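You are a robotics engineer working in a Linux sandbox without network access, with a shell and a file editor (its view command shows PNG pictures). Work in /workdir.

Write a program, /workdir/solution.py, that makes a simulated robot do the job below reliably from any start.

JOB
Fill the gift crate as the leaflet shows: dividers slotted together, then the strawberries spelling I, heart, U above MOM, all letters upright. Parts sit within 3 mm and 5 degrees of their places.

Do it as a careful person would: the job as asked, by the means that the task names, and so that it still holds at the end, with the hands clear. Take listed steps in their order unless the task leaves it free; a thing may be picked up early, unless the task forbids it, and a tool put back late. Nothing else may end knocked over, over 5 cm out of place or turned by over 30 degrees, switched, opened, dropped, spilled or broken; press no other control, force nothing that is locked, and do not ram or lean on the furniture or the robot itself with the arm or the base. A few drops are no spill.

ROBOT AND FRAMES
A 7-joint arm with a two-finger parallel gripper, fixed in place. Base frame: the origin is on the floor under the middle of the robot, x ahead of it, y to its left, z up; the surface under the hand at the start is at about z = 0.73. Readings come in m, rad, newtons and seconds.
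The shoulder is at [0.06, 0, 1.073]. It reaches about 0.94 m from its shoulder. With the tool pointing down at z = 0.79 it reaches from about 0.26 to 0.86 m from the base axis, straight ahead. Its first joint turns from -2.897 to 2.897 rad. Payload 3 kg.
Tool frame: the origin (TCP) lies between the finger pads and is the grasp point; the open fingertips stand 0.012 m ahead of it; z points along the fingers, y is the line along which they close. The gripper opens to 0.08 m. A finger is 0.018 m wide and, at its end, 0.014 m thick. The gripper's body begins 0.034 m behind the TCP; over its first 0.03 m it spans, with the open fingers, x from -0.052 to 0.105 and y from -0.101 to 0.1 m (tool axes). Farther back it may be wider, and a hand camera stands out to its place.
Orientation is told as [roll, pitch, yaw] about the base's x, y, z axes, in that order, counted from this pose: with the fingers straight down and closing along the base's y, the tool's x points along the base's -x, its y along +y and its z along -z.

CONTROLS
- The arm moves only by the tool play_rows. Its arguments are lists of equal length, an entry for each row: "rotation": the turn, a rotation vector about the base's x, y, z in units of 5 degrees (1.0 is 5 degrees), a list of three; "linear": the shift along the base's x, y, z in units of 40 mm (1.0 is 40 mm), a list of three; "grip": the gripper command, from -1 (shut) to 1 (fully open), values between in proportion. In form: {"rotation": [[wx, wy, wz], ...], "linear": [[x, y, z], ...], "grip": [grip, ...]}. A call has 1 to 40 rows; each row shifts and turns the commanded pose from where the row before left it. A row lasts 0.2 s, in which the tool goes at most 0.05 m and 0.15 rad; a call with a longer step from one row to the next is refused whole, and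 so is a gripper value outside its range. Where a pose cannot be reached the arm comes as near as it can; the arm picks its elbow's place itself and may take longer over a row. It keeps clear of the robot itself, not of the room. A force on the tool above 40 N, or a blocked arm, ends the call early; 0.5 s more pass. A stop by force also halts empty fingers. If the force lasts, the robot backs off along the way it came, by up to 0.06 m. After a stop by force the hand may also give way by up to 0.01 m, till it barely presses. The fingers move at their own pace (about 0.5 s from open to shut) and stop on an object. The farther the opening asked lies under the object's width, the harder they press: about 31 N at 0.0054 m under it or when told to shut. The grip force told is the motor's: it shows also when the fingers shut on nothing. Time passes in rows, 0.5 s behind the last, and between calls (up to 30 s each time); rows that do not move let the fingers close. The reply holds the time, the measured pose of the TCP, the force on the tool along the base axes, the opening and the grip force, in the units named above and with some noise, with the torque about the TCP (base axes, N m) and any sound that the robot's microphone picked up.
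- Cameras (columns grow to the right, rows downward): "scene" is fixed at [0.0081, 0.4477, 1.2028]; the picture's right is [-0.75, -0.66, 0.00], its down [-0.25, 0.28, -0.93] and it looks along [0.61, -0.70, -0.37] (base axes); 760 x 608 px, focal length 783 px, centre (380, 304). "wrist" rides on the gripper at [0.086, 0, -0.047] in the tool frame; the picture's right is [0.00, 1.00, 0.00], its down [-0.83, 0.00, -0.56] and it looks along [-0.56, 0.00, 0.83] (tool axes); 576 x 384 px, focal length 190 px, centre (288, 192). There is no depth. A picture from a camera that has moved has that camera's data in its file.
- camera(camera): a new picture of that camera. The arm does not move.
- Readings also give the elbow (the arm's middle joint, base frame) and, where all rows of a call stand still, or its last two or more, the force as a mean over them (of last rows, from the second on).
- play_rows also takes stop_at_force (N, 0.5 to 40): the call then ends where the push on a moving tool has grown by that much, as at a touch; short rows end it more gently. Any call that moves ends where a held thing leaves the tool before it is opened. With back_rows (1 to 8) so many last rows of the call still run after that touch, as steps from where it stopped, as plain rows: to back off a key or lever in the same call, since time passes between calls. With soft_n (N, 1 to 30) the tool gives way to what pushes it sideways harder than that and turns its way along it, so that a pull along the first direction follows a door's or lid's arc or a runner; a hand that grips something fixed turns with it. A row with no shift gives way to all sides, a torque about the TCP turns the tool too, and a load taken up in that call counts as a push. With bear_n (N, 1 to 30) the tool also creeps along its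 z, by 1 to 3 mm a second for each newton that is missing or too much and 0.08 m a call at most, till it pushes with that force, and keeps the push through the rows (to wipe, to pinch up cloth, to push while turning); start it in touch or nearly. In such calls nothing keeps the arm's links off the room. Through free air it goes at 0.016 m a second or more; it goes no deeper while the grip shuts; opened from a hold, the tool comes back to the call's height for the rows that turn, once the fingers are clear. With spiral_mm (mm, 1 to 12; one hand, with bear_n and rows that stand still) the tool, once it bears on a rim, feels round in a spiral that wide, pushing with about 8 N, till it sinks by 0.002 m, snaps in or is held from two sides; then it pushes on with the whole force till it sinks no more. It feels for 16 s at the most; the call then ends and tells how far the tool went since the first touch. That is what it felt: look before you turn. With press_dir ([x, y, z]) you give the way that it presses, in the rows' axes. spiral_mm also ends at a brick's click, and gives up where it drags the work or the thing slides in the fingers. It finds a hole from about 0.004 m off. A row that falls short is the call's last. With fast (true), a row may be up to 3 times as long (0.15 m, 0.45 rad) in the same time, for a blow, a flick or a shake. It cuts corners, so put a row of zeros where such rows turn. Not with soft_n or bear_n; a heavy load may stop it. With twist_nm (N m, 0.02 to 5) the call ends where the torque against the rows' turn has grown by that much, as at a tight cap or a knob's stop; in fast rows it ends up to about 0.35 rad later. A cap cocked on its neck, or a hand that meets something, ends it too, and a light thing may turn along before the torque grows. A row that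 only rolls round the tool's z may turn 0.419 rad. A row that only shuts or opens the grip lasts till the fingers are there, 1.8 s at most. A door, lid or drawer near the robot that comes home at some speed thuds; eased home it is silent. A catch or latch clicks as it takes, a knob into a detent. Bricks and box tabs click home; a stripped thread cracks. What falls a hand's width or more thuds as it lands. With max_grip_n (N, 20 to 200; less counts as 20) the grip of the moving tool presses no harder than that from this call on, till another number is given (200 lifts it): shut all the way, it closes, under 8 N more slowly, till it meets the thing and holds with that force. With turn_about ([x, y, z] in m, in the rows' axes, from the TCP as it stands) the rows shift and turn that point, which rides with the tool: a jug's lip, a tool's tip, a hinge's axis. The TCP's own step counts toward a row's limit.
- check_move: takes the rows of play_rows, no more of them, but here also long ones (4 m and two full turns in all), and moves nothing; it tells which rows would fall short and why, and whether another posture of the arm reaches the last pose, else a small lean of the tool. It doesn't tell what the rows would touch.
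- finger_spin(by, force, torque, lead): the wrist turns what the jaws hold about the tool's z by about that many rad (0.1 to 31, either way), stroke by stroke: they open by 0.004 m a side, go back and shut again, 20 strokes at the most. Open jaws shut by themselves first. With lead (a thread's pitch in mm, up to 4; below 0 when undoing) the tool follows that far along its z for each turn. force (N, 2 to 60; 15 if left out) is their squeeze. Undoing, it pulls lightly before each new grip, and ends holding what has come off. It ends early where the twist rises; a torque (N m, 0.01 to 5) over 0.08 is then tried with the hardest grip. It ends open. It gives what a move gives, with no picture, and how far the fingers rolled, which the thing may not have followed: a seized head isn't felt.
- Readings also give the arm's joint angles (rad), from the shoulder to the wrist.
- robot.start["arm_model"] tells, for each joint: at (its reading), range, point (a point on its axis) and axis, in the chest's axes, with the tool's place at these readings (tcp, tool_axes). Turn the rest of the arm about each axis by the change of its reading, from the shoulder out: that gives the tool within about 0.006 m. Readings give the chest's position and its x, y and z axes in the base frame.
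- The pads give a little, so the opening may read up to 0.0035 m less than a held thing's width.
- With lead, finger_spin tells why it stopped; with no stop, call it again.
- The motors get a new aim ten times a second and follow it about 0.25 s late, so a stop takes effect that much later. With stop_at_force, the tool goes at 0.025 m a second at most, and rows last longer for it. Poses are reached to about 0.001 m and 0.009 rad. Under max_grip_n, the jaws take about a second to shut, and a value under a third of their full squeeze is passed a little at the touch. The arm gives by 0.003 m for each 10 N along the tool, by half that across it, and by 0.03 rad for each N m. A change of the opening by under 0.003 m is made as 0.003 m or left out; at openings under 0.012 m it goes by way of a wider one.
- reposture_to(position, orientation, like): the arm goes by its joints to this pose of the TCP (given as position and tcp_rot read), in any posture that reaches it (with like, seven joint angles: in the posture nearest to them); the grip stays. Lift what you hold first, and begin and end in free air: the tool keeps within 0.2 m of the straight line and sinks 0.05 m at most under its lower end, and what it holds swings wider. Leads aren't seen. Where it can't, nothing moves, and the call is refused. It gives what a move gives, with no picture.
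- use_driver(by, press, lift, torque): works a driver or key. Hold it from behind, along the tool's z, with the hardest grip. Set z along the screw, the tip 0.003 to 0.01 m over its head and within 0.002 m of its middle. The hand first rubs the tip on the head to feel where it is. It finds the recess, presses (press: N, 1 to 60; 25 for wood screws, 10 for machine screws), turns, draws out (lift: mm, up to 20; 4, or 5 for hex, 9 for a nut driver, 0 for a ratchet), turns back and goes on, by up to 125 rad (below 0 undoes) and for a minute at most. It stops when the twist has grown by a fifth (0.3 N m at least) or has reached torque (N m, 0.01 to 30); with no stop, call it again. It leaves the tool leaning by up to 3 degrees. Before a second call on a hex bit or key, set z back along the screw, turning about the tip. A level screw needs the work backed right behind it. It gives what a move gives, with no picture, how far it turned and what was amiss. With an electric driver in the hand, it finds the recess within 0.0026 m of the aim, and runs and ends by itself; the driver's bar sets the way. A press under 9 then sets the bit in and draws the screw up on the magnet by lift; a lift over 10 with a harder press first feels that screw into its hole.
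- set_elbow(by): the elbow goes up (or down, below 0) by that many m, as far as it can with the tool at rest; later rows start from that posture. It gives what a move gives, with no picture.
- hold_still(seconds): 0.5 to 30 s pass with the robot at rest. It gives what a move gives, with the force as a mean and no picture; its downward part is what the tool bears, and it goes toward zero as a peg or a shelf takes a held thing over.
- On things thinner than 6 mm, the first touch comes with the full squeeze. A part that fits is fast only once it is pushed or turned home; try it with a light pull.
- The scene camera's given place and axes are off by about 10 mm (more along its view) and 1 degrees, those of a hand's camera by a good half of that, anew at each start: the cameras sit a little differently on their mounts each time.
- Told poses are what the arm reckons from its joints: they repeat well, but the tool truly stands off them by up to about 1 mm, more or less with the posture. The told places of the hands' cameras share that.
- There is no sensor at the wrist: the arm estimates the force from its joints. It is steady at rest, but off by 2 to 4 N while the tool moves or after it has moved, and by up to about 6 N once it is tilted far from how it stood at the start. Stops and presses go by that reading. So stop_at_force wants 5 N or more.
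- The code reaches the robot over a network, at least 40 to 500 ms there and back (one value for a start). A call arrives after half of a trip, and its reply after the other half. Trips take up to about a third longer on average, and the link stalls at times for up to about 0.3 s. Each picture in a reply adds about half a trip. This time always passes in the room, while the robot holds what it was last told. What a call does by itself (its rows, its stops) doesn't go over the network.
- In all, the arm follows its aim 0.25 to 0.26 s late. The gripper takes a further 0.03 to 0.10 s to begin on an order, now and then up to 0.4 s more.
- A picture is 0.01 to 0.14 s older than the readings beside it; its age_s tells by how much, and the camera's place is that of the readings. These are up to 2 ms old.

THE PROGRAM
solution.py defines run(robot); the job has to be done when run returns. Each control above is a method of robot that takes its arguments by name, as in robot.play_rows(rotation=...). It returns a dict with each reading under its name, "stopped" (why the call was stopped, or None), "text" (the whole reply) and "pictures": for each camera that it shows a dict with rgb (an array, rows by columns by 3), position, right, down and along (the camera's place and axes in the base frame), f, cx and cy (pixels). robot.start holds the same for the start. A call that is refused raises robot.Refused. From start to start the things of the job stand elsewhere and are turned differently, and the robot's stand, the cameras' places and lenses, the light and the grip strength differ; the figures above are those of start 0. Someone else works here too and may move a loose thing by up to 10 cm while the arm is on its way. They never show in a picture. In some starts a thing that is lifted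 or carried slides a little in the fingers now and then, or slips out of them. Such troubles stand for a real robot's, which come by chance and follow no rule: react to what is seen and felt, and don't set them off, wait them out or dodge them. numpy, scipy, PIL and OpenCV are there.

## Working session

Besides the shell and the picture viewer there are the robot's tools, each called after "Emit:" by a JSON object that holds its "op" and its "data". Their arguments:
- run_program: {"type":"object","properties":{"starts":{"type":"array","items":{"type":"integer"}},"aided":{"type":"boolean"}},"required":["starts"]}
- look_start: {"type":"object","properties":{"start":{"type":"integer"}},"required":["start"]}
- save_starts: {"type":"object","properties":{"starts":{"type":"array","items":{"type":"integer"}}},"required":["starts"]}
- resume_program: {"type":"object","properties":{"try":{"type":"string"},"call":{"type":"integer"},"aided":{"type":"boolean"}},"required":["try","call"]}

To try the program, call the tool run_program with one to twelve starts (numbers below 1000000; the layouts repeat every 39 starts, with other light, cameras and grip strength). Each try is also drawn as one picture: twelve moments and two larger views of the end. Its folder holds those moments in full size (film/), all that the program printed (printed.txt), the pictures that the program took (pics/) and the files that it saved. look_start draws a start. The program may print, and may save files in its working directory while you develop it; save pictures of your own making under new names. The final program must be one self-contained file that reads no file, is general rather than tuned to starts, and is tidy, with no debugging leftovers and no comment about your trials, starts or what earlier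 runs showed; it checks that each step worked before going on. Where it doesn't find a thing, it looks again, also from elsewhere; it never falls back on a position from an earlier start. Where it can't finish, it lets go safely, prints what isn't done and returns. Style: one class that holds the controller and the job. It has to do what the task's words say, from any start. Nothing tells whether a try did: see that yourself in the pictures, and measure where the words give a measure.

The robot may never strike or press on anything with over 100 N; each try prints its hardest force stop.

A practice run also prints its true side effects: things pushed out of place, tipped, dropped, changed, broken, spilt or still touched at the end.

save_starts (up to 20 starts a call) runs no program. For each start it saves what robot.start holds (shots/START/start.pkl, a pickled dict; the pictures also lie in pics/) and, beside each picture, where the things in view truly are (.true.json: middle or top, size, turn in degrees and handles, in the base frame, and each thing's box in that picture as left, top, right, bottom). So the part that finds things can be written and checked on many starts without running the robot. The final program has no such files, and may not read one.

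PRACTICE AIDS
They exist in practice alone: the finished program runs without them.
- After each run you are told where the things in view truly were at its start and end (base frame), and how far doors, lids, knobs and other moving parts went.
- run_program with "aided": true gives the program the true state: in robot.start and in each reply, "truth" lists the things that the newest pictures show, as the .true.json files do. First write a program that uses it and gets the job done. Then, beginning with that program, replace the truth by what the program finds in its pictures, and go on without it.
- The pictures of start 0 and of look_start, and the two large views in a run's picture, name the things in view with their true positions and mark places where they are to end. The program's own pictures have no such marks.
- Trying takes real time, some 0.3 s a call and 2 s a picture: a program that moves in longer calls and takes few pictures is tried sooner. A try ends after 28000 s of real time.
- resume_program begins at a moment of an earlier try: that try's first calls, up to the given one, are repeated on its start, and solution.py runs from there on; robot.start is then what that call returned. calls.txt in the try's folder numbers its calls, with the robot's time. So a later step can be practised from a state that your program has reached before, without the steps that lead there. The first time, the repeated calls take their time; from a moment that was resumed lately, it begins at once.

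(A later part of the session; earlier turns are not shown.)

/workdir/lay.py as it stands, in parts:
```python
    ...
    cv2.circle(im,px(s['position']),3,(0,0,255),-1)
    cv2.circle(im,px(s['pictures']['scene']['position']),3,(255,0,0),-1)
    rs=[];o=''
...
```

```bash
cd /workdir; head -120 runs/005_start0/printed.txt | cut -c1-190; cat > lg.py <<'E'
import pickle,sys,cv2,numpy as np
def pics(run,tag=None,cam='wrist'):
    L=pickle.load(open(f'runs/{run}/log.pkl','rb'))
    return [r['pictures'][cam] for t,r in L if cam in r.get('pictures',{}) and (tag is None or t in tag)]
def mont(ims,cols,out,sc=1):
    ims=[cv2.resize(np.ascontiguousarray(i[...,::-1]),None,fx=sc,fy=sc,interpolation=cv2.INTER_CUBIC if sc>1 else cv2.INTER_AREA) for i in ims]
    h=max(i.shape[0] for i in ims); w=max(i.shape[1] for i in ims)
    ims=[cv2.copyMakeBorder(i,0,h-i.shape[0],0,w-i.shape[1],0) for i in ims]
    for k,i in enumerate(ims): cv2.putText(i,str(k),(3,14),0,.5,(0,255,255))
    while len(ims)%cols: ims.append(ims[0]*0)
    cv2.imwrite(out,np.vstack([np.hstack(ims[i:i+cols]) for i in range(0,len(ims),cols)]))
E
python3 -c "
from lg import *
mont([p['rgb'] for p in pics('005_start0',['berry0'])[:15]],3,'v/a.png',1.1)
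mont([p['rgb'] for p in pics('005_start0',['leaf','held','pre'])[:12]],3,'v/b.png',1.1)
"
```

```text
{'name': 'gift crate', 'centre': [0.587, -0.119, 0.745], 'size': [0.184, 0.152, 0.03], 'yaw': 2.0, 'tilt': 0, 'foot_top_z': [0.73, 0.76]}
go t 1.9 p [ 0.587 -0.119  0.86 ] err [ 0.5  0.2 -0.3] [-0.    0.11  0.11] F [1.0, -0.6, 0.4] w 0.08 0.1 None
still t 2.9 p [ 0.587 -0.119  0.86 ] err [ 0.4 -0.1  0. ] [0.   0.   0.11] F [1.0, -0.5, 0.4] w 0.08 0.0 None
still t 3.9 p [ 0.587 -0.119  0.86 ] err [ 0.4 -0.1  0. ] [0.   0.   0.11] F [1.0, -0.5, 0.3] w 0.08 0.0 None
still t 4.9 p [ 0.587 -0.119  0.86 ] err [ 0.4 -0.1  0. ] [0.   0.   0.11] F [1.0, -0.5, 0.4] w 0.08 0.0 None
stepx t 5.9 p [ 0.5873 -0.119   0.86  ] err [ 0.1 -0.1  0. ] [0.   0.   0.11] F [1.0, -0.5, 0.3] w 0.08 0.0 None
stepx t 6.9 p [ 0.5876 -0.119   0.86  ] err [-0.2 -0.1  0. ] [0.   0.   0.11] F [1.0, -0.6, 0.3] w 0.08 0.1 None
stepx t 8.0 p [ 0.5879 -0.119   0.86  ] err [ 0.  -0.8  0. ] [0.   0.   0.11] F [0.7, 0.0, 0.1] w 0.08 0.0 None
stepx t 9.0 p [ 0.5882 -0.119   0.86  ] err [ 0.5  0.  -0.1] [0.   0.   0.11] F [0.7, -0.4, 0.2] w 0.08 0.0 None
stepyaw t 10.0 p [ 0.5882 -0.119   0.86  ] err [ 0.5 -0.1 -0.1] [ 0.    0.   -0.09] F [0.7, -0.5, 0.2] w 0.08 0.0 None
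stepyaw t 11.0 p [ 0.5882 -0.119   0.86  ] err [ 0.5 -0.1 -0.1] [ 0.    0.   -0.29] F [0.7, -0.4, 0.2] w 0.08 0.0 None
stepyaw t 12.0 p [ 0.5882 -0.119   0.86  ] err [ 0.5 -0.1 -0.1] [0.   0.   0.03] F [0.5, -0.4, 0.1] w 0.08 0.1 None
stepyaw t 13.0 p [ 0.5882 -0.119   0.86  ] err [ 0.5 -0.1 -0.1] [ 0.    0.   -0.17] F [0.5, -0.4, 0.2] w 0.08 0.0 None
go t 14.5 p [ 0.587 -0.119  0.81 ] err [ 0.1 -0.7 -0.5] [ 0.   -0.11  0.  ] F [1.1, -0.8, -0.5] w 0.08 0.1 None
go t 17.2 p [ 0.587 -0.119  0.82 ] err [ 0.4 -0.1  0.4] [-0.32  0.08 -0.21] F [-0.8, -1.2, -0.2] w 0.08 0.1 None
go t 19.9 p [ 0.587 -0.119  0.8  ] err [ 0.4 -0.1  0.1] [-0.11  0.11 -0.01] F [1.0, 0.0, 0.0] w 0.08 0.1 None
go t 21.8 p [ 0.587 -0.149  0.87 ] err [-0.5 -0.5  0.3] [ 0.    0.   -0.01] F [0.2, 0.3, -1.8] w 0.08 0.1 None
go t 24.4 p [ 0.587 -0.119  0.82 ] err [0.5 0.  0.8] [-0.08  0.08  0.07] F [0.3, -0.5, 0.2] w 0.08 0.2 None
go t 28.3 p [ 0.6082 -0.1402  0.85  ] err [ 0.39 -0.49  0.5 ] [-0.09  0.06 -0.04] F [1.6, 1.0, -1.2] w 0.08 0.0 None
go t 31.6 p [ 0.537 -0.119  0.83 ] err [ 0.6 -0.2  1.1] [ 0.1  -0.1  -0.24] F [2.3, 0.0, 0.6] w 0.08 0.0 None
go t 34.5 p [ 0.587 -0.119  0.82 ] err [-0.6 -0.4  1.1] [ 0.04 -0.2  -0.08] F [0.1, -1.0, -0.3] w 0.08 0.1 None
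go t 37.2 p [ 0.587 -0.119  0.8  ] err [ 0.9 -0.1  1.5] [-0.11 -0.    0.01] F [0.4, 0.5, -0.4] w 0.08 0.1 None
go t 39.9 p [ 0.587 -0.119  0.82 ] err [ 0.5 -0.1  1.2] [-0.08 -0.08 -0.24] F [-0.1, -0.5, -1.0] w 0.08 0.1 None
go t 42.8 p [ 0.587 -0.119  0.86 ] err [0.2 0.1 0.3] [-0.11 -0.    0.01] F [0.4, -0.5, -1.7] w 0.08 0.1 None
go t 46.7 p [ 0.627 -0.119  0.9  ] err [ 0.3 -0.1  0.8] [-0.1  -0.02 -0.07] F [0.5, -0.7, -1.2] w 0.08 0.0 None
go t 49.5 p [0.5732 0.0736 0.79  ] err [-0.59 -0.24  0.4 ] [-0.13  0.22 -0.02] F [1.2, -0.2, -0.5] w 0.08 0.0 None
go t 51.5 p [0.623 0.078 0.79 ] err [ 0.  -0.3  0.4] [-0.13  0.22 -0.02] F [-0.1, -0.8, -0.1] w 0.08 0.0 None
go t 53.4 p [0.6628 0.0815 0.79  ] err [-0.25 -0.29  0.5 ] [-0.13  0.22 -0.02] F [0.6, 0.6, -1.1] w 0.08 0.1 None
go t 56.1 p [0.623 0.078 0.8  ] err [-0.1 -0.5  0.8] [ 0.02 -0.24 -0.21] F [1.0, 0.4, -0.8] w 0.08 0.1 None
go t 58.8 p [0.623 0.078 0.79 ] err [-0.3 -0.5  0.6] [-0.01  0.11 -0.  ] F [0.6, -0.4, -0.1] w 0.08 0.1 None
go t 60.7 p [0.6186 0.1278 0.79  ] err [-0.34 -0.51  0.9 ] [-0.01  0.11 -0.12] F [0.3, 0.4, -0.4] w 0.08 0.1 None
go t 64.6 p [0.623 0.078 0.85 ] err [ 0.6 -0.9  1.1] [-0.11 -0.11 -0.  ] F [1.3, 0.6, -2.7] w 0.08 0.0 None
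go t 68.2 p [0.623 0.078 0.79 ] err [ 0.5 -1.1  0.3] [ 0.    0.   -0.08] F [0.1, -0.4, 0.0] w 0.08 0.0 None
go t 71.9 p [0.623 0.078 0.85 ] err [ 0.7 -1.3  0.5] [-0.   -0.11 -0.11] F [-0.2, -0.5, -1.8] w 0.08 0.0 None
go t 75.0 p [ 0.72 -0.2   0.87] err [ 0.3 -1.6  0.6] [ 0.25  0.09 -0.09] F [1.2, -1.4, 0.2] w 0.08 0.1 None
go t 76.9 p [ 0.75 -0.2   0.84] err [-0.2 -1.3  1.2] [-0.   -0.1  -0.11] F [1.5, -0.2, -0.7] w 0.08 0.0 None
go t 79.1 p [ 0.6  -0.2   0.86] err [ 0.  -1.2  0.8] [-0.11  0.   -0.23] F [0.6, -0.7, -2.0] w 0.08 0.1 None
go t 81.6 p [ 0.4544 -0.2667  0.79  ] err [ 0.05 -1.31  0.9 ] [ 0.08 -0.3  -0.1 ] F [0.9, 0.0, -0.5] w 0.08 0.0 None
go t 83.5 p [ 0.514 -0.274  0.79 ] err [ 0.  -1.3  0.9] [ 0.1  -0.13 -0.1 ] F [0.6, 0.6, -1.7] w 0.08 0.0 None
go t 85.3 p [ 0.5736 -0.2813  0.79  ] err [ 0.05 -0.99  0.8 ] [ 0.1  -0.13 -0.1 ] F [0.5, 0.2, -0.4] w 0.08 0.0 None
go t 87.0 p [ 0.5994 -0.2845  0.81  ] err [ 0.54 -1.32  0.5 ] [ 0.1  -0.13 -0.1 ] F [0.5, 1.2, -0.9] w 0.08 0.1 None
go t 89.7 p [ 0.514 -0.274  0.79 ] err [ 0.5 -1.9  0.7] [ 0.05 -0.25  0.09] F [2.3, -0.2, -0.8] w 0.08 0.1 None
go t 92.4 p [ 0.5213 -0.2144  0.79  ] err [ 0.29 -1.75  0.6 ] [-0.01 -0.11 -0.12] F [1.2, -0.9, -0.5] w 0.08 0.0 None
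go t 94.3 p [ 0.514 -0.274  0.79 ] err [-0.1 -1.7  0.8] [-0.01 -0.11 -0.  ] F [2.2, 0.0, 0.7] w 0.08 0.2 None
go t 96.1 p [ 0.5079 -0.3236  0.79  ] err [ 0.19 -1.57  0.8 ] [-0.01 -0.11 -0.  ] F [1.2, 0.4, -1.8] w 0.08 0.1 None
go t 99.0 p [ 0.514 -0.274  0.79 ] err [ 0.6 -1.4  0.6] [ 0.05  0.03 -0.11] F [0.1, -1.5, -1.7] w 0.08 0.1 None
go t 103.6 p [ 0.514 -0.274  0.79 ] err [ 0.7 -1.2  1.1] [-0.01  0.21  0.09] F [0.9, -0.4, -0.5] w 0.08 0.1 None
go t 106.9 p [ 0.514 -0.274  0.79 ] err [ 0.9 -1.6  0.7] [ 0.16 -0.02 -0.13] F [-0.1, 0.1, 0.3] w 0.08 0.1 None
go t 109.6 p [ 0.5067 -0.3336  0.79  ] err [ 0.91 -1.65  0.9 ] [-0.02 -0.17  0.14] F [-0.3, 0.8, -0.8] w 0.08 0.1 None
go t 111.5 p [ 0.514 -0.274  0.79 ] err [ 0.8 -1.9  1. ] [ 0.11 -0.01 -0.09] F [1.0, -1.4, -0.6] w 0.08 0.1 None
go t 113.3 p [ 0.5201 -0.2244  0.79  ] err [ 0.31 -1.03  1.3 ] [ 0.11 -0.01 -0.09] F [0.9, -0.6, -0.5] w 0.08 0.1 None
go t 116.0 p [ 0.5025 -0.2576  0.79  ] err [ 0.67 -1.28  0.8 ] [ 0.19 -0.08 -0.21] F [2.2, 0.9, -0.7] w 0.08 0.0 None
go t 120.7 p [ 0.514 -0.274  0.82 ] err [ 0.2 -1.   1.5] [0. 0. 0.] F [-0.3, 0.1, -1.9] w 0.08 0.0 None
go t 123.0 p [ 0.571 -0.24   0.795] err [ 1.08 -0.7   1.8 ] [-0.19 -0.09 -0.02] F [-0.6, 0.0, -1.4] w 0.08 0.1 None
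go t 124.9 p [ 0.6143 -0.265   0.795 ] err [ 0.98 -0.3   1.3 ] [-0.19 -0.09 -0.02] F [-0.2, 1.0, 0.4] w 0.08 0.1 None
go t 128.3 p [ 0.597 -0.255  0.795] err [ 1.2 -1.4  1.7] [ 0.07 -0.15 -0.01] F [-0.5, -1.2, -1.5] w 0.08 0.0 None
go t 130.2 p [ 0.5765 -0.3114  0.795 ] err [ 1.02 -0.62  1.7 ] [ 0.22 -0.08  0.11] F [1.2, 0.0, -1.2] w 0.08 0.0 None
go t 133.7 p [ 0.597 -0.255  0.8  ] err [ 2.1 -1.1  1.6] [-0.04  0.16 -0.08] F [0.6, -0.7, -1.3] w 0.08 0.0 None
go t 137.2 p [ 0.597 -0.255  0.795] err [ 1.1 -1.5  1.7] [-0.07 -0.09  0.08] F [1.2, -1.2, 0.6] w 0.08 0.0 None
go t 139.1 p [ 0.6356 -0.209   0.795 ] err [ 1.03 -1.26  1.8 ] [ 0.    0.   -0.04] F [0.4, -0.8, -2.8] w 0.08 0.0 None
go t 142.6 p [ 0.597 -0.255  0.82 ] err [ 1.3 -1.7  1.6] [ 0.09 -0.19  0.09] F [2.6, 2.3, -1.5] w 0.08 0.2 None
go t 144.7 p [ 0.652 -0.31   0.795] err [ 1.18 -1.2   0.9 ] [ 0.15 -0.09  0.09] F [0.3, 1.1, -0.9] w 0.08 0.1 None
go t 146.5 p [ 0.6953 -0.335   0.795 ] err [ 1.38 -1.2   1.3 ] [ 0.15 -0.09  0.09] F [-0.4, -1.4, -0.9] w 0.08 0.1 None
go t 150.0 p [ 0.678 -0.325  0.795] err [ 1.2 -0.5  1.6] [ 0.11 -0.04 -0.12] F [2.3, -0.7, -1.2] w 0.08 0.1 None
go t 151.9 p [ 0.6575 -0.3814  0.795 ] err [ 1.02 -1.72  2.  ] [ 0.11 -0.04 -0.01] F [0.2, -0.1, -1.4] w 0.08 0.0 None
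go t 155.4 p [ 0.678 -0.325  0.8  ] err [ 1.7 -1.9  1.1] [-0.07  0.11 -0.08] F [0.5, -0.6, -0.6] w 0.08 0.0 None
go t 158.9 p [ 0.678 -0.325  0.795] err [ 2.  -1.6  1.5] [0.   0.   0.08] F [1.9, 0.2, -0.9] w 0.08 0.0 None
go t 160.9 p [ 0.7166 -0.279   0.795 ] err [ 1.63 -1.56  1.3 ] [0.   0.   0.02] F [0.7, -0.2, 0.2] w 0.08 0.2 None
go t 164.4 p [ 0.678 -0.325  0.82 ] err [ 1.6 -2.1  1.8] [-0.09 -0.15  0.09] F [1.5, 1.5, -1.2] w 0.08 0.0 None
go t 166.3 p [ 0.652 -0.38   0.795] err [ 1.18 -1.9   0.9 ] [-0.06 -0.1  -0.02] F [0.5, 0.7, -0.5] w 0.08 0.0 None
go t 168.1 p [ 0.6953 -0.405   0.795 ] err [ 1.58 -1.7   1.5 ] [-0.1   0.06 -0.08] F [0.3, 0.4, 0.1] w 0.08 0.0 None
go t 171.6 p [ 0.678 -0.395  0.795] err [ 1.9 -1.6  1.6] [ 0.05 -0.2  -0.01] F [1.3, -1.0, -1.8] w 0.08 0.0 None
go t 173.5 p [ 0.6575 -0.4514  0.795 ] err [ 1.82 -1.92  1.3 ] [ 0.    0.   -0.01] F [0.9, 1.6, -1.2] w 0.08 0.0 None
go t 177.0 p [ 0.678 -0.395  0.8  ] err [ 2.3 -1.9  2. ] [ 0.04 -0.16  0.03] F [0.4, -1.5, -1.8] w 0.08 0.1 None
go t 180.4 p [ 0.678 -0.395  0.795] err [ 2.4 -2.4  1.4] [ 0.12 -0.03  0.19] F [0.8, 0.7, 0.1] w 0.08 0.1 None
go t 182.3 p [ 0.7166 -0.349   0.795 ] err [ 2.03 -1.76  1.7 ] [0.07 0.09 0.13] F [-0.4, -0.2, 0.0] w 0.08 0.0 None
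go t 185.8 p [ 0.678 -0.395  0.82 ] err [ 1.8 -1.3  1.5] [-0.04 -0.31  0.03] F [0.2, 0.1, -1.3] w 0.08 0.1 None
go t 187.7 p [ 0.6817 -0.467   0.8   ] err [ 1.42 -2.1   1.7 ] [ 0.02  0.03 -0.31] F [-0.3, -0.3, -1.0] w 0.08 0.1 None
go t 189.6 p [ 0.725 -0.492  0.82 ] err [ 1.42 -2.5   1.8 ] [-0.16  0.16 -0.27] F [-0.7, 0.0, -1.0] w 0.08 0.2 None
go t 192.9 p [ 0.699 -0.477  0.8  ] err [ 1.8 -1.7  1.5] [ 0.14  0.14 -0.21] F [1.9, 1.0, -1.1] w 0.08 0.1 None
go t 194.8 p [ 0.6903 -0.5262  0.8   ] err [ 1.78 -1.56  1.8 ] [ 0.16  0.25 -0.1 ] F [1.3, 0.2, -1.2] w 0.08 0.0 None
go t 199.7 p [ 0.7163 -0.467   0.8   ] err [ 1.38 -1.5   1.4 ] [-0.1   0.04 -0.05] F [0.0, -0.8, -0.3] w 0.08 0.1 None
go t 201.6 p [ 0.751 -0.447  0.8  ] err [ 1.34 -1.5   1.4 ] [-0.1   0.04 -0.1 ] F [0.4, -0.4, -1.0] w 0.08 0.1 None
go t 204.7 p [ 0.6557 -0.452   0.83  ] err [ 1.2 -1.4  1.5] [ 0.    0.   -0.08] F [0.6, -0.7, -1.2] w 0.08 0.2 None
go t 207.0 p [ 0.544 -0.381  0.795] err [ 1.58 -1.3   1.5 ] [-0.06 -0.1  -0.02] F [0.5, 0.2, -1.1] w 0.08 0.1 None
go t 208.8 p [ 0.5873 -0.406   0.795 ] err [ 1.28 -1.2   1.7 ] [ 0.    0.   -0.02] F [-0.1, 1.0, -0.1] w 0.08 0.0 None
go t 212.5 p [ 0.57  -0.396  0.795] err [ 1.7 -1.2  1.4] [-0.15 -0.07 -0.07] F [1.0, 0.1, -0.1] w 0.08 0.1 None
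go t 214.5 p [ 0.5495 -0.4524  0.795 ] err [ 1.52 -1.52  1.5 ] [ 0.06  0.16 -0.01] F [1.4, 0.4, -0.4] w 0.08 0.0 None
go t 218.0 p [ 0.57  -0.396  0.8  ] err [ 2.4 -2.1  1.5] [-0.16 -0.04 -0.02] F [0.5, -1.0, -1.5] w 0.08 0.1 None
go t 221.6 p [ 0.57  -0.396  0.795] err [ 2.4 -1.7  1.7] [0.   0.   0.02] F [1.7, 0.1, -1.6] w 0.08 0.0 None
go t 223.4 p [ 0.6086 -0.35    0.795 ] err [ 2.03 -1.76  1.8 ] [-0.09  0.07 -0.1 ] F [1.0, -0.7, -0.2] w 0.08 0.0 None
go t 226.9 p [ 0.57  -0.396  0.82 ] err [ 2.5 -1.9  1.7] [-0.24 -0.19 -0.2 ] F [1.6, 1.5, -0.8] w 0.08 0.0 None
go t 229.0 p [ 0.514 -0.274  0.8  ] err [ 1.9 -1.6  1.8] [-0.15 -0.27 -0.05] F [0.6, -1.0, -0.5] w 0.052 0.1 None
go t 230.4 p [ 0.514 -0.274  0.776] err [ 1.6 -2.1  1.4] [-0.01 -0.11 -0.22] F [0.2, -0.4, 0.6] w 0.052 0.0 None
shut t 234.3 p [ 0.514 -0.274  0.776] err [ 2.1 -1.6  3.7] [-0.02 -0.17 -0.28] F [0.6, -0.1, 4.2] w 0.0002 1.3 None
[{'name': 'white letter strawberry', 'centre': [0.514, -0.276, 0.749], 'size': [0.042, 0.054, 0.038], 'yaw': 83.0, 'tilt': 0, 'foot_top_z': [0.73, 0.768]}]
go t 236.8 p [ 0.514 -0.274  0.776] err [ 1.8 -1.6  4.1] [-0.01 -0.11 -0.28] F [0.5, -0.3, -0.6] w 0.0524 0.1 None
go t 237.8 p [ 0.514 -0.274  0.772] err [ 2.3 -1.7  2.1] [-0.01 -0.11 -0.28] F [0.6, 0.2, 1.0] w 0.0524 0.1 None
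shut t 241.9 p [ 0.514 -0.274  0.772] err [ 3.3 -2.3  7.2] [-0.15 -0.27  0.01] F [0.2, 1.7, 12.0] w 0.0 23.8 None
[{'name': 'white letter strawberry', 'centre': [0.513, -0.275, 0.749], 'size': [0.042, 0.054, 0.038], 'yaw': 80.0, 'tilt': 0, 'foot_top_z': [0.73, 0.768]}]
go t 244.9 p [ 0.514 -0.274  0.772] err [ 3.3 -2.2  7.9] [-0.14 -0.21  0.12] F [0.7, 0.8, -1.4] w 0.0517 0.1 None
go t 245.9 p [ 0.514 -0.274  0.768] err [ 2.  -2.2  1.7] [-0.14 -0.21  0.12] F [0.1, 0.6, 0.1] w 0.0517 0.0 None
time: 250.0
shut t 250.0 p [ 0.514 -0.274  0.768] err [ 5.1 -3.  11.5] [-0.36 -0.59 -0.11] F [0.7, 2.3, 2.3] w 0.0 8.6 stopped in row 1: the held thing left the tool; the commanded pose is now the measu
[{'name': 'white letter strawberry', 'centre': [0.511, -0.275, 0.749], 'size': [0.042, 0.054, 0.038], 'yaw': 85.0, 'tilt': 0, 'foot_top_z': [0.73, 0.768]}]
go t 252.1 p [ 0.5191 -0.277   0.7795] err [-0.6  0.1 -1.7] [0. 0. 0.] F [0.6, 0.9, 0.0] w 0.0518 0.1 None
go t 253.3 p [ 0.514 -0.274  0.764] err [-0.3 -0.8 -0.9] [-0.03 -0.23 -0.1 ] F [-0.1, 0.7, -0.6] w 0.0518 0.0 None
shut t 256.4 p [ 0.514 -0.274  0.764] err [-0.3 -0.8 -0.8] [-0.03 -0.23 -0.1 ] F [-0.1, 0.6, -0.7] w 0.032 18.6 None
[{'name': 'white letter strawberry', 'centre': [0.511, -0.275, 0.749], 'size': [0.042, 0.054, 0.038], 'yaw': 84.0, 'tilt': 0, 'foot_top_z': [0.73, 0.768]}]
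go t 258.6 p [ 0.514 -0.274  0.764] err [-0.3 -0.8 -0.8] [-0.03 -0.23 -0.1 ] F [-0.1, 0.6, -0.7] w 0.052 0.1 None
go t 259.6 p [ 0.514 -0.274  0.76 ] err [-0.2 -1.  -0.9] [-0.03 -0.23 -0.1 ] F [0.2, 0.3, -0.9] w 0.052 0.1 None
shut t 262.5 p [ 0.514 -0.274  0.76 ] err [-0.1 -0.7 -0.8] [-0.03 -0.23 -0.1 ] F [0.1, 0.3, -0.8] w 0.0324 17.4 None
[{'name': 'white letter strawberry', 'centre': [0.511, -0.275, 0.749], 'size': [0.042, 0.054, 0.038], 'yaw': 84.0, 'tilt': 0, 'foot_top_z': [0.73, 0.768]}]
go t 264.5 p [ 0.514 -0.274  0.76 ] err [-0.1 -0.8 -0.8] [-0.03 -0.23 -0.1 ] F [0.1, 0.2, -0.9] w 0.0524 0.1 None
go t 265.9 p [ 0.514 -0.274  0.85 ] err [-0.6 -0.4 -0.8] [-0.04 -0.28 -0.1 ] F [2.3, 0.9, -0.7] w 0.0524 0.2 None
```

View /workdir/v/a.png

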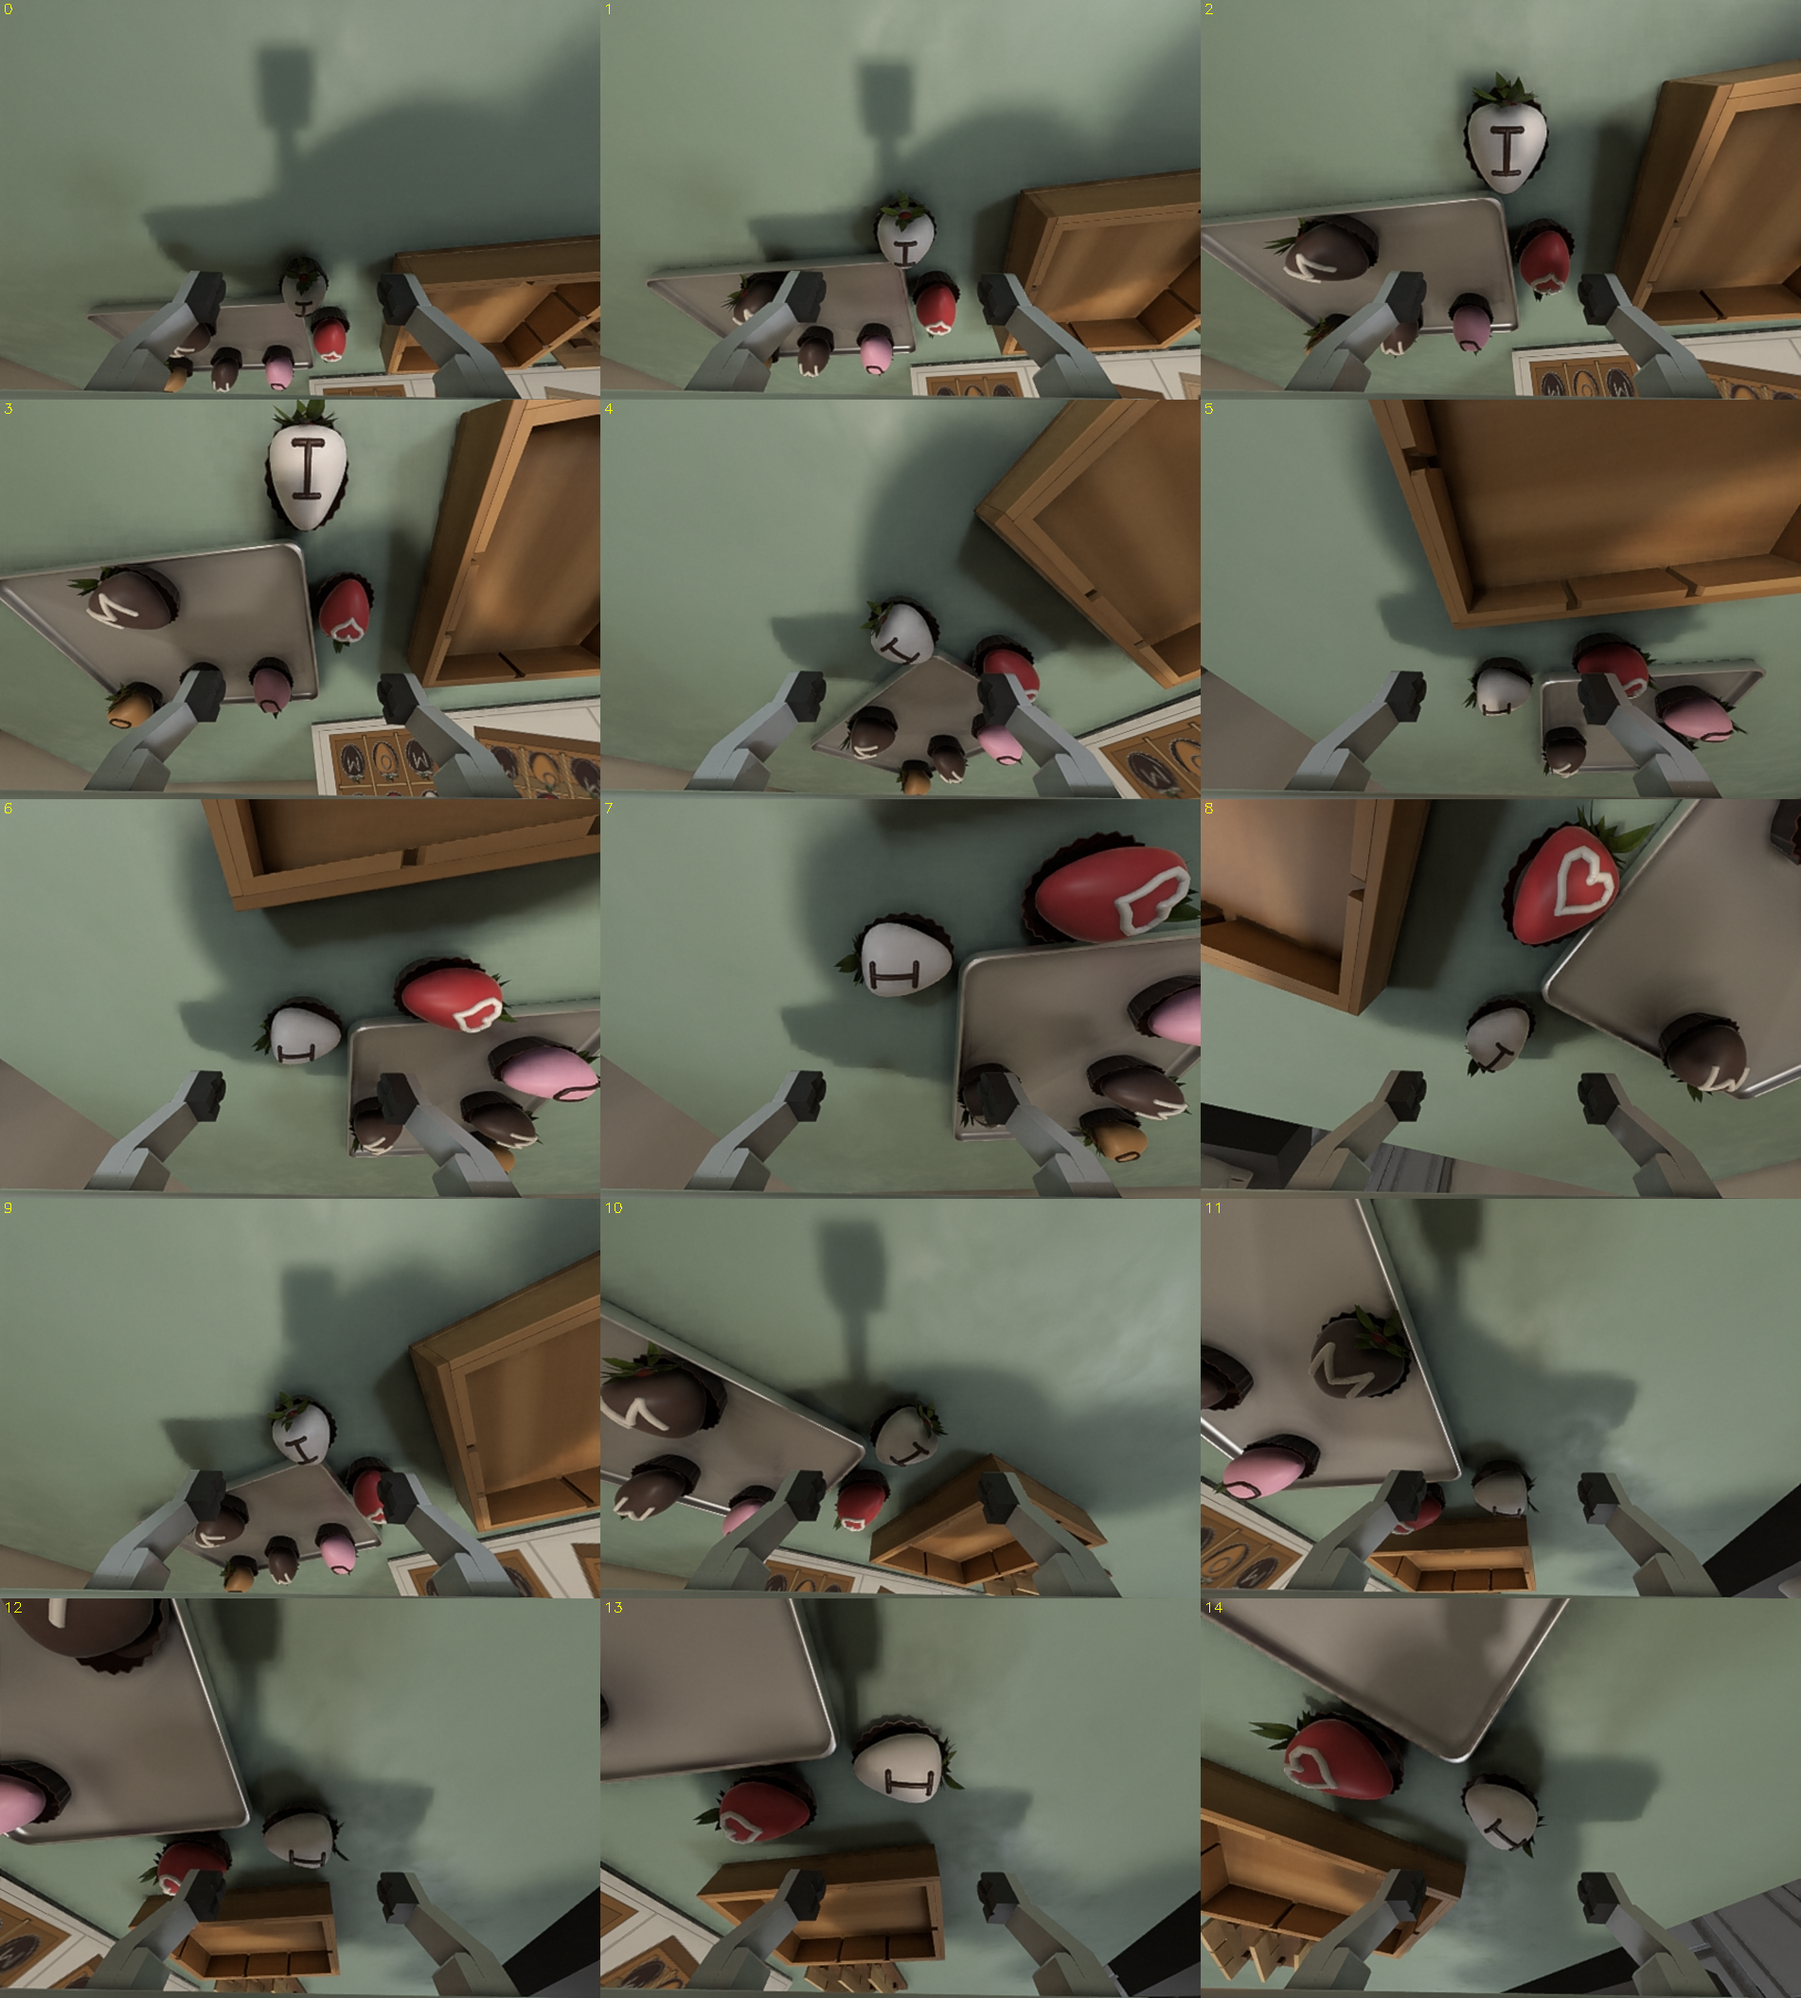

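View /workdir/v/b.png

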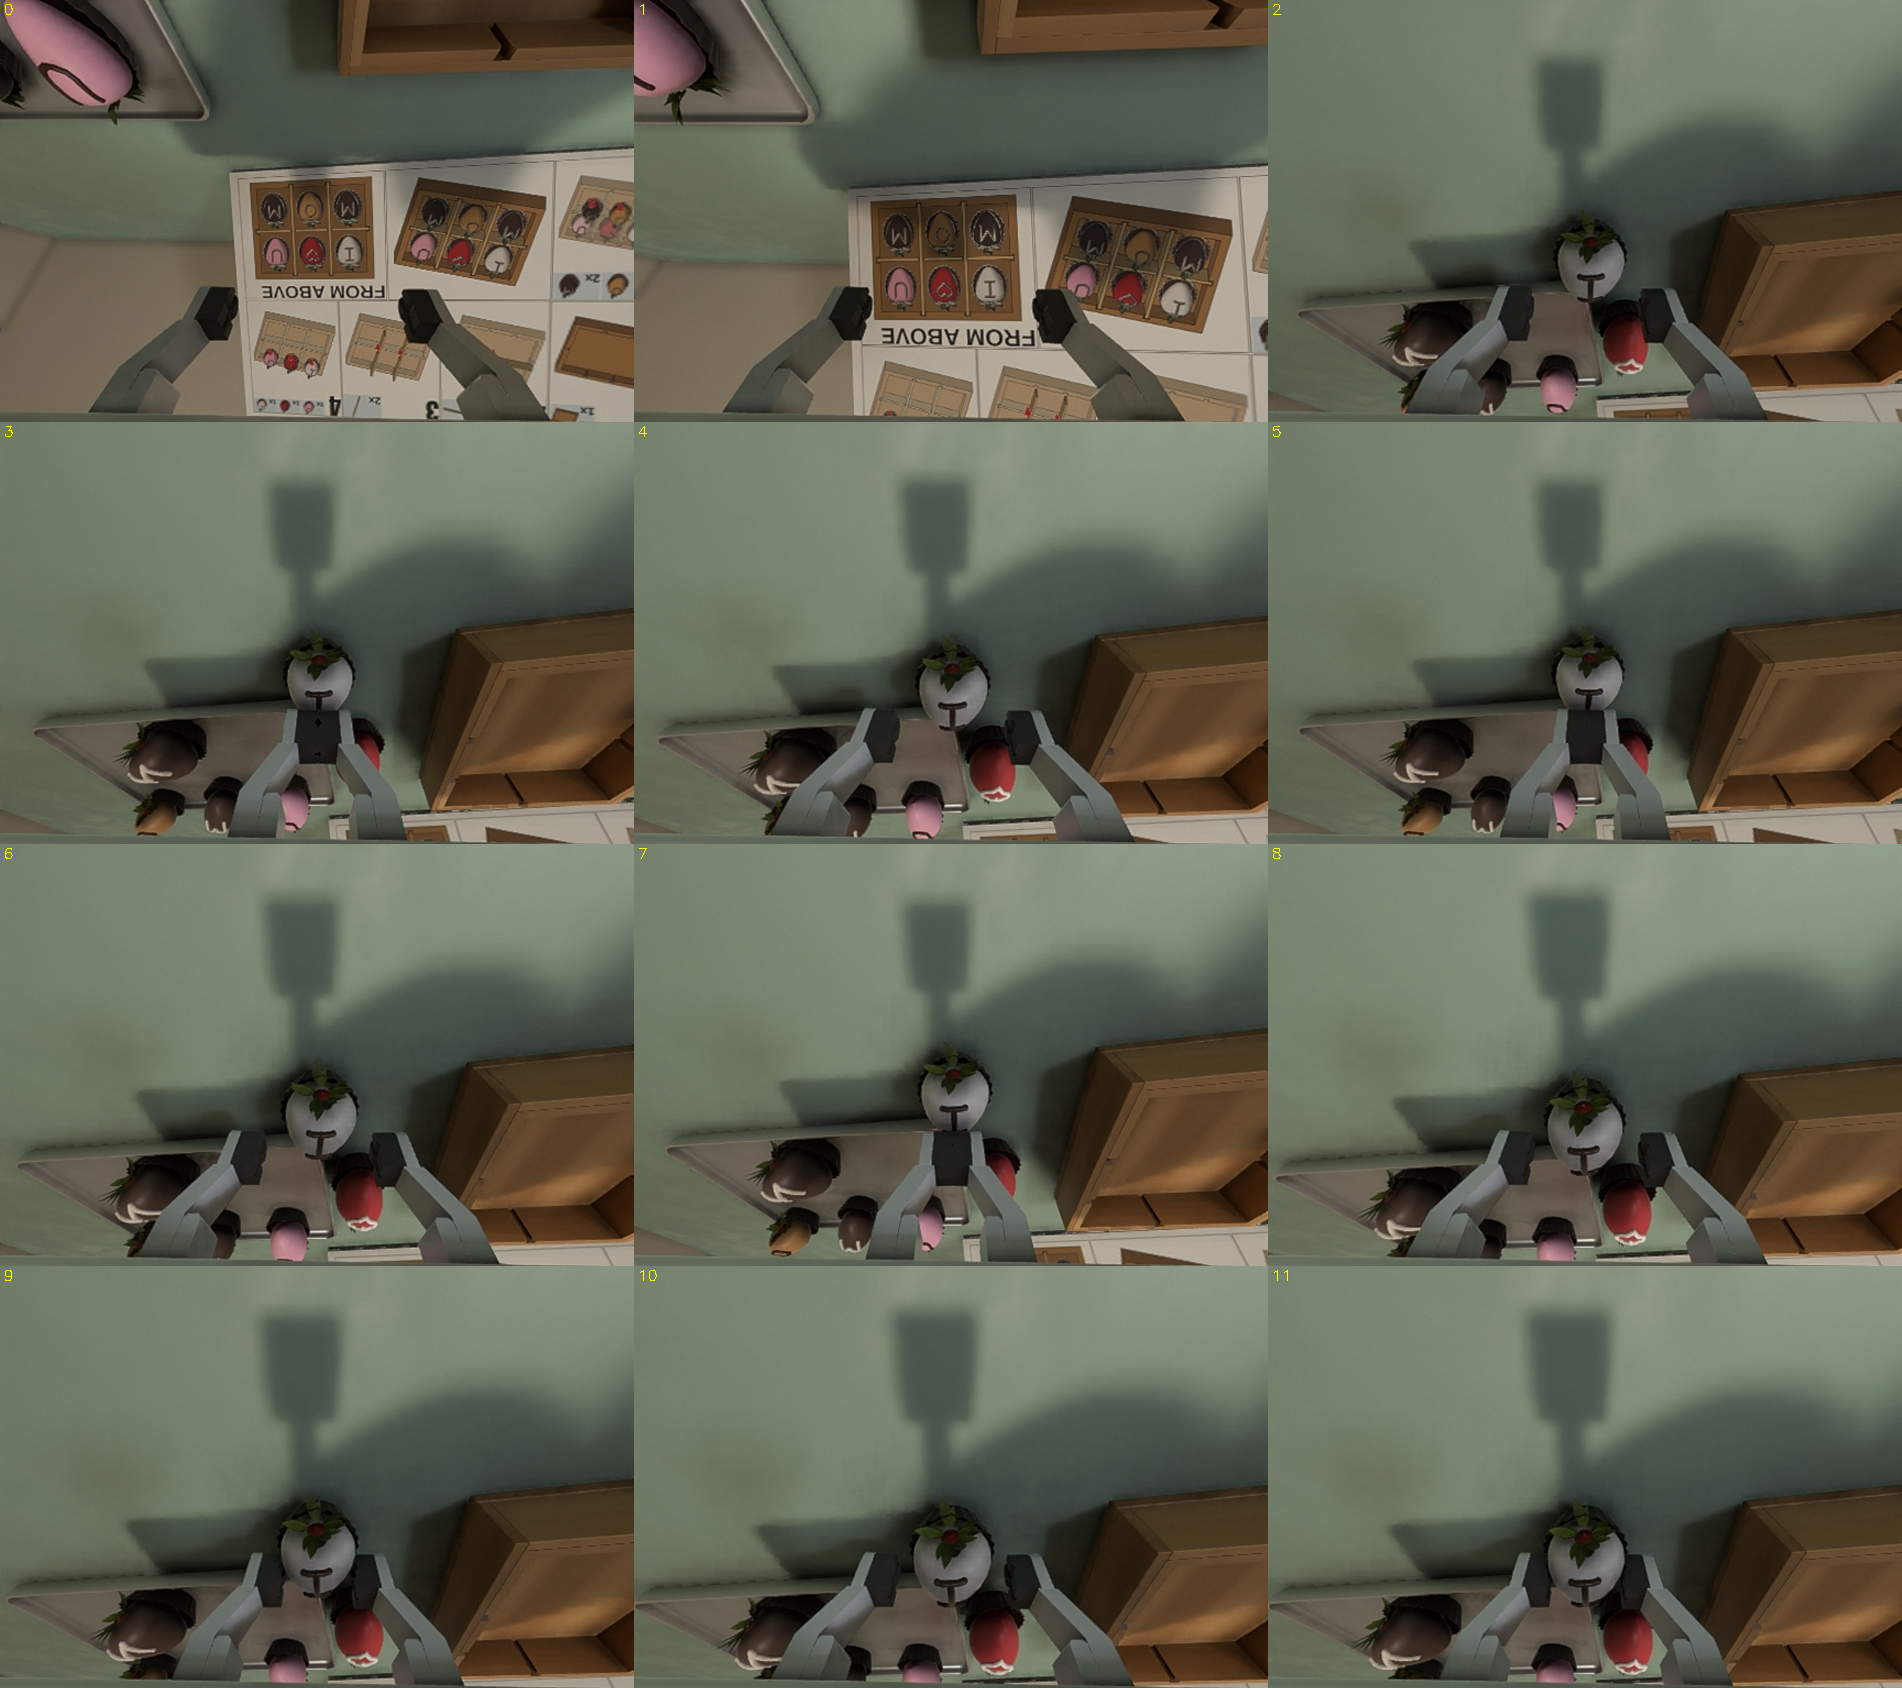

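```bash
cd /workdir; cat > vis.py <<'E'
import numpy as np, cv2
from types import SimpleNamespace as NS
from scipy.spatial.transform import Rotation as Rot
MM=1e-3
def frame(R=None,p=(0,0,0)):
    T=np.eye(4); T[:3,3]=p
    if R is not None: T[:3,:3]=R
    return T
def rot(v): return cv2.Rodrigues(np.asarray(v,float))[0]
def rotvec(R): return Rot.from_matrix(R[:3,:3]).as_rotvec()
def twist(x): return frame(rot(x[3:]),x[:3])
def flat(x,y,z,yaw): return frame(rot([0,0,yaw]),(x,y,z))
inv=np.linalg.inv
def app(T,P): return P@T[:3,:3].T+T[:3,3]
def yaw_of(T): return np.arctan2(T[1,0],T[0,0])
def view(p):
    R=Rot.from_matrix(np.array([p['right'],p['down'],p['along']]).T).as_matrix()
    return NS(img=p['rgb'].astype(np.float32),told=frame(R,p['position']),f=p['f'],c=np.array([p['cx'],p['cy']])-.5)
def proj(v,Pc): return Pc[...,:2]/np.maximum(Pc[...,2:],1e-4)*v.f+v.c
def sample(img,uv):
    sh=uv.shape[:-1]; u=uv.reshape(sh[0],-1,2).astype(np.float32)
    return cv2.remap(img,u[...,0],u[...,1],cv2.INTER_CUBIC,borderMode=cv2.BORDER_REPLICATE).reshape(sh+img.shape[2:])
def hidden(P,eye,boxes,eps=1e-4):
    d=eye-P; d=np.where(np.abs(d)<1e-9,1e-9,d); out=np.zeros(len(P),bool)
    for lo,hi in boxes:
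        a=(np.array(lo)+eps-P)/d; b=(np.array(hi)-eps-P)/d
        n=np.minimum(a,b).max(1); f=np.maximum(a,b).min(1)
        out|=(n<f)&(f>0)&(n<1)
    return out
def find_edges(v,uv,n,L):
    s=np.arange(-L-1,L+1.01,.5); t=n[:,::-1]*[1,-1]
    g=uv[:,None,None]+s[None,:,None,None]*n[:,None,None]+np.array([-1,0,1.])[None,None,:,None]*t[:,None,None]
    c=sample(v.img,g).mean(2)
    d=c[:,2:]-c[:,:-2]; m=np.linalg.norm(d,axis=2); s=s[1:-1]
    pk=(m[:,1:-1]>m[:,:-2])&(m[:,1:-1]>=m[:,2:])
    sc=np.where(pk,m[:,1:-1],0)/(1+(s[1:-1]/(.6*L))**2)
    k=sc.argmax(1)+1; i=np.arange(len(uv))
    a,b,e=m[i,k-1],m[i,k],m[i,k+1]
    off=s[k]+.25*(a-e)/np.minimum(a-2*b+e,-1e-6)
    return off,np.where(sc.max(1)>0,b,0)
E
cat > cal0.py <<'E'
from vis import *; from lg import pics,mont
from scipy.optimize import least_squares
import pickle
V=[view(p) for p in pics('005_start0',['crate'])]
names=['X','Y','xi','yi','zf','slot','sw','H']; g0=np.array([92,76,82,66,6,28,2.3,30])*MM
def segs(g):
    X,Y,xi,yi,zf,sl,sw,H=g; S=[]
    for a in(1,-1):
        S+=[((-X,a*Y,H),(X,a*Y,H),40),((a*X,-Y,H),(a*X,Y,H),32)]
        S+=[((a*xi,b*.006,H),(a*xi,b*yi,H),14) for b in (1,-1)]
        S+=[((u,a*yi,H),(w,a*yi,H),10) for u,w in((-xi,-.034),(-.022,.022),(.034,xi))]
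        S+=[((-xi,a*yi,zf),(xi,a*yi,zf),20),((a*xi,-yi,zf),(a*xi,yi,zf),16)]
        for b in (1,-1):
            S+=[((a*xi,b*sw,zf+.002),(a*xi,b*sw,H-.005),5),((a*X,b*Y,.002),(a*X,b*Y,H),5)]
            for c in(1,-1): S+=[((c*sl+b*sw,a*yi,zf+.002),(c*sl+b*sw,a*yi,H-.005),5)]
    P=[];T=[]
    for a,b,n in S:
        a=np.array(a);b=np.array(b); P.append(a+(b-a)*((np.arange(n)+.5)/n)[:,None]); T.append(np.tile((b-a)/np.linalg.norm(b-a),(n,1)))
    boxes=[((-X,yi,0),(X,Y,H)),((-X,-Y,0),(X,-yi,H)),((xi,-Y,0),(X,Y,H)),((-X,-Y,0),(-xi,Y,H))]
    return np.vstack(P),np.vstack(T),boxes
def CT(x,v): return inv(v.told@twist(x[:6]))@flat(*x[6:10])
def measure(T,v,g,L):
    P,Tn,B=segs(g); Pc=app(T,P); uv=proj(v,Pc); t=proj(v,app(T,P+Tn*1e-4))-uv; t/=np.linalg.norm(t,axis=1)[:,None]; n=t[:,::-1]*[1,-1]
    ok=~hidden(P,inv(T)[:3,3],B)&(Pc[:,2]>.02)&(uv>4).all(1)&(uv<[571,370]).all(1)&~((uv[:,1]>255)&(abs(abs(uv[:,0]-288)-130)<75))
    i=np.nonzero(ok)[0]; off,st=find_edges(v,uv[i],n[i],L); k=st>6
    return i[k],(uv[i]+off[:,None]*n[i])[k],n[i][k]
x=np.r_[np.zeros(6),.587,-.119,.73,np.radians(2),g0,0,0]
def res(x,M):
    P=segs(x[10:18])[0]; r=[]
    for v,(i,q,n) in zip(V,M):
        Pc=app(CT(x,v),P[i]); u=Pc[:,:2]/Pc[:,2:]; u=u*(1+x[18]+x[19]*(u**2).sum(1))[:,None]*v.f+v.c
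        r.append(((u-q)*n).sum(1))
    return np.concatenate(r)
for L,free in [(8,range(10)),(6,range(10)),(4,range(10)),(4,[*range(10),*range(12,17)]),(2,[*range(10),*range(12,17)]),(2,[*range(10),*range(12,20)]),(2,range(17))]:
    free=list(free); M=[measure(CT(x,v),v,x[10:18],L) for v in V]
    def f(y):
        z=x.copy(); z[free]=y; return res(z,M)
    r=least_squares(f,x[free],loss='cauchy',f_scale=L/5,x_scale=1e-3); z=x.copy(); z[free]=r.x
    print(L,np.median(abs(r.fun)).round(3),(z[:3]*1e3).round(2),np.degrees(z[3:6]).round(2),z[6:9].round(5),np.degrees(z[9]).round(2),(z[10:18]*1e3).round(2),z[18:].round(4))
    if len(free)<16: x=z
pickle.dump(x,open('cal5.pkl','wb'))
# per-view residual poses
P=segs(x[10:18])[0]
for v,(i,q,n) in zip(V,M):
    r=least_squares(lambda d:((proj(v,app(CT(x,v)@twist(d),P[i]))-q)*n).sum(1),np.zeros(6),loss='cauchy',f_scale=.3,x_scale=1e-3)
    print(len(i),np.median(abs(r.fun)).round(3),(r.x[:3]*1e3).round(2),np.degrees(r.x[3:]).round(2))
E
python3 cal0.py
```

```text
8 1.479 [ 2.98  1.43 -1.63] [ 1.02 -1.11 -1.47] [ 0.58738 -0.11818  0.72982] 2.63 [92.  76.  82.  66.   6.  28.   2.3 30. ] [0. 0.]
6 0.398 [ 0.1  -2.71 -4.59] [ 0.42 -0.52 -0.99] [ 0.58772 -0.11808  0.72929] 2.19 [92.  76.  82.  66.   6.  28.   2.3 30. ] [0. 0.]
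4 0.219 [-0.28 -3.2  -5.51] [ 0.25 -0.46 -0.73] [ 0.58783 -0.11813  0.72992] 1.95 [92.  76.  82.  66.   6.  28.   2.3 30. ] [0. 0.]
4 0.206 [-0.28 -3.29 -5.53] [ 0.23 -0.46 -0.73] [ 0.58783 -0.11813  0.72987] 1.94 [92.   76.   82.03 66.03  6.28 28.    2.16 30.  ] [0. 0.]
2 0.197 [-0.29 -3.33 -5.47] [ 0.23 -0.45 -0.73] [ 0.58782 -0.11812  0.7298 ] 1.95 [92.   76.   82.03 66.02  6.28 27.99  2.17 30.  ] [0. 0.]
2 0.194 [-0.33 -3.38 -5.25] [ 0.22 -0.44 -0.74] [ 0.58782 -0.11811 -6.0289 ] 1.96 [9.20000e+01 7.60000e+01 8.20300e+01 6.60200e+01 6.76497e+03 2.79900e+01
 2.18000e+00 6.78869e+03] [-0.0011 -0.0011]
2 0.189 [-0.29 -3.23 -5.13] [ 0.25 -0.46 -0.73] [ 0.58781 -0.11814  0.72985] 1.95 [91.76 75.78 81.83 65.85  6.31 27.92  2.17 30.  ] [0. 0.]
299 0.093 [-0.04  0.05 -0.05] [ 0.12 -0.02  0.06]
369 0.111 [ 0.08 -0.04 -0.2 ] [ 0.1   0.02 -0.02]
274 0.185 [ 0.35 -0.22 -0.24] [-0.01  0.02 -0.02]
383 0.129 [ 0.07  0.09 -0.2 ] [ 0.1   0.12 -0.01]
374 0.111 [-0.14  0.14 -0.36] [ 0.11  0.04 -0.02]
383 0.097 [-0.09 -0.15 -0.21] [ 0.08 -0.15 -0.03]
359 0.144 [ 0.25 -0.04  0.27] [ 0.13 -0.08 -0.01]
374 0.124 [-0.15 -0.1  -0.02] [ 0.14 -0.05  0.02]
263 0.139 [-0.04  0.    0.33] [0.12 0.   0.01]
322 0.093 [ 0.1  -0.2   0.33] [ 0.11 -0.05  0.03]
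331 0.089 [0.04 0.1  0.07] [ 0.17 -0.04 -0.03]
387 0.121 [-0.02  0.02 -0.33] [ 0.16 -0.16  0.01]
```

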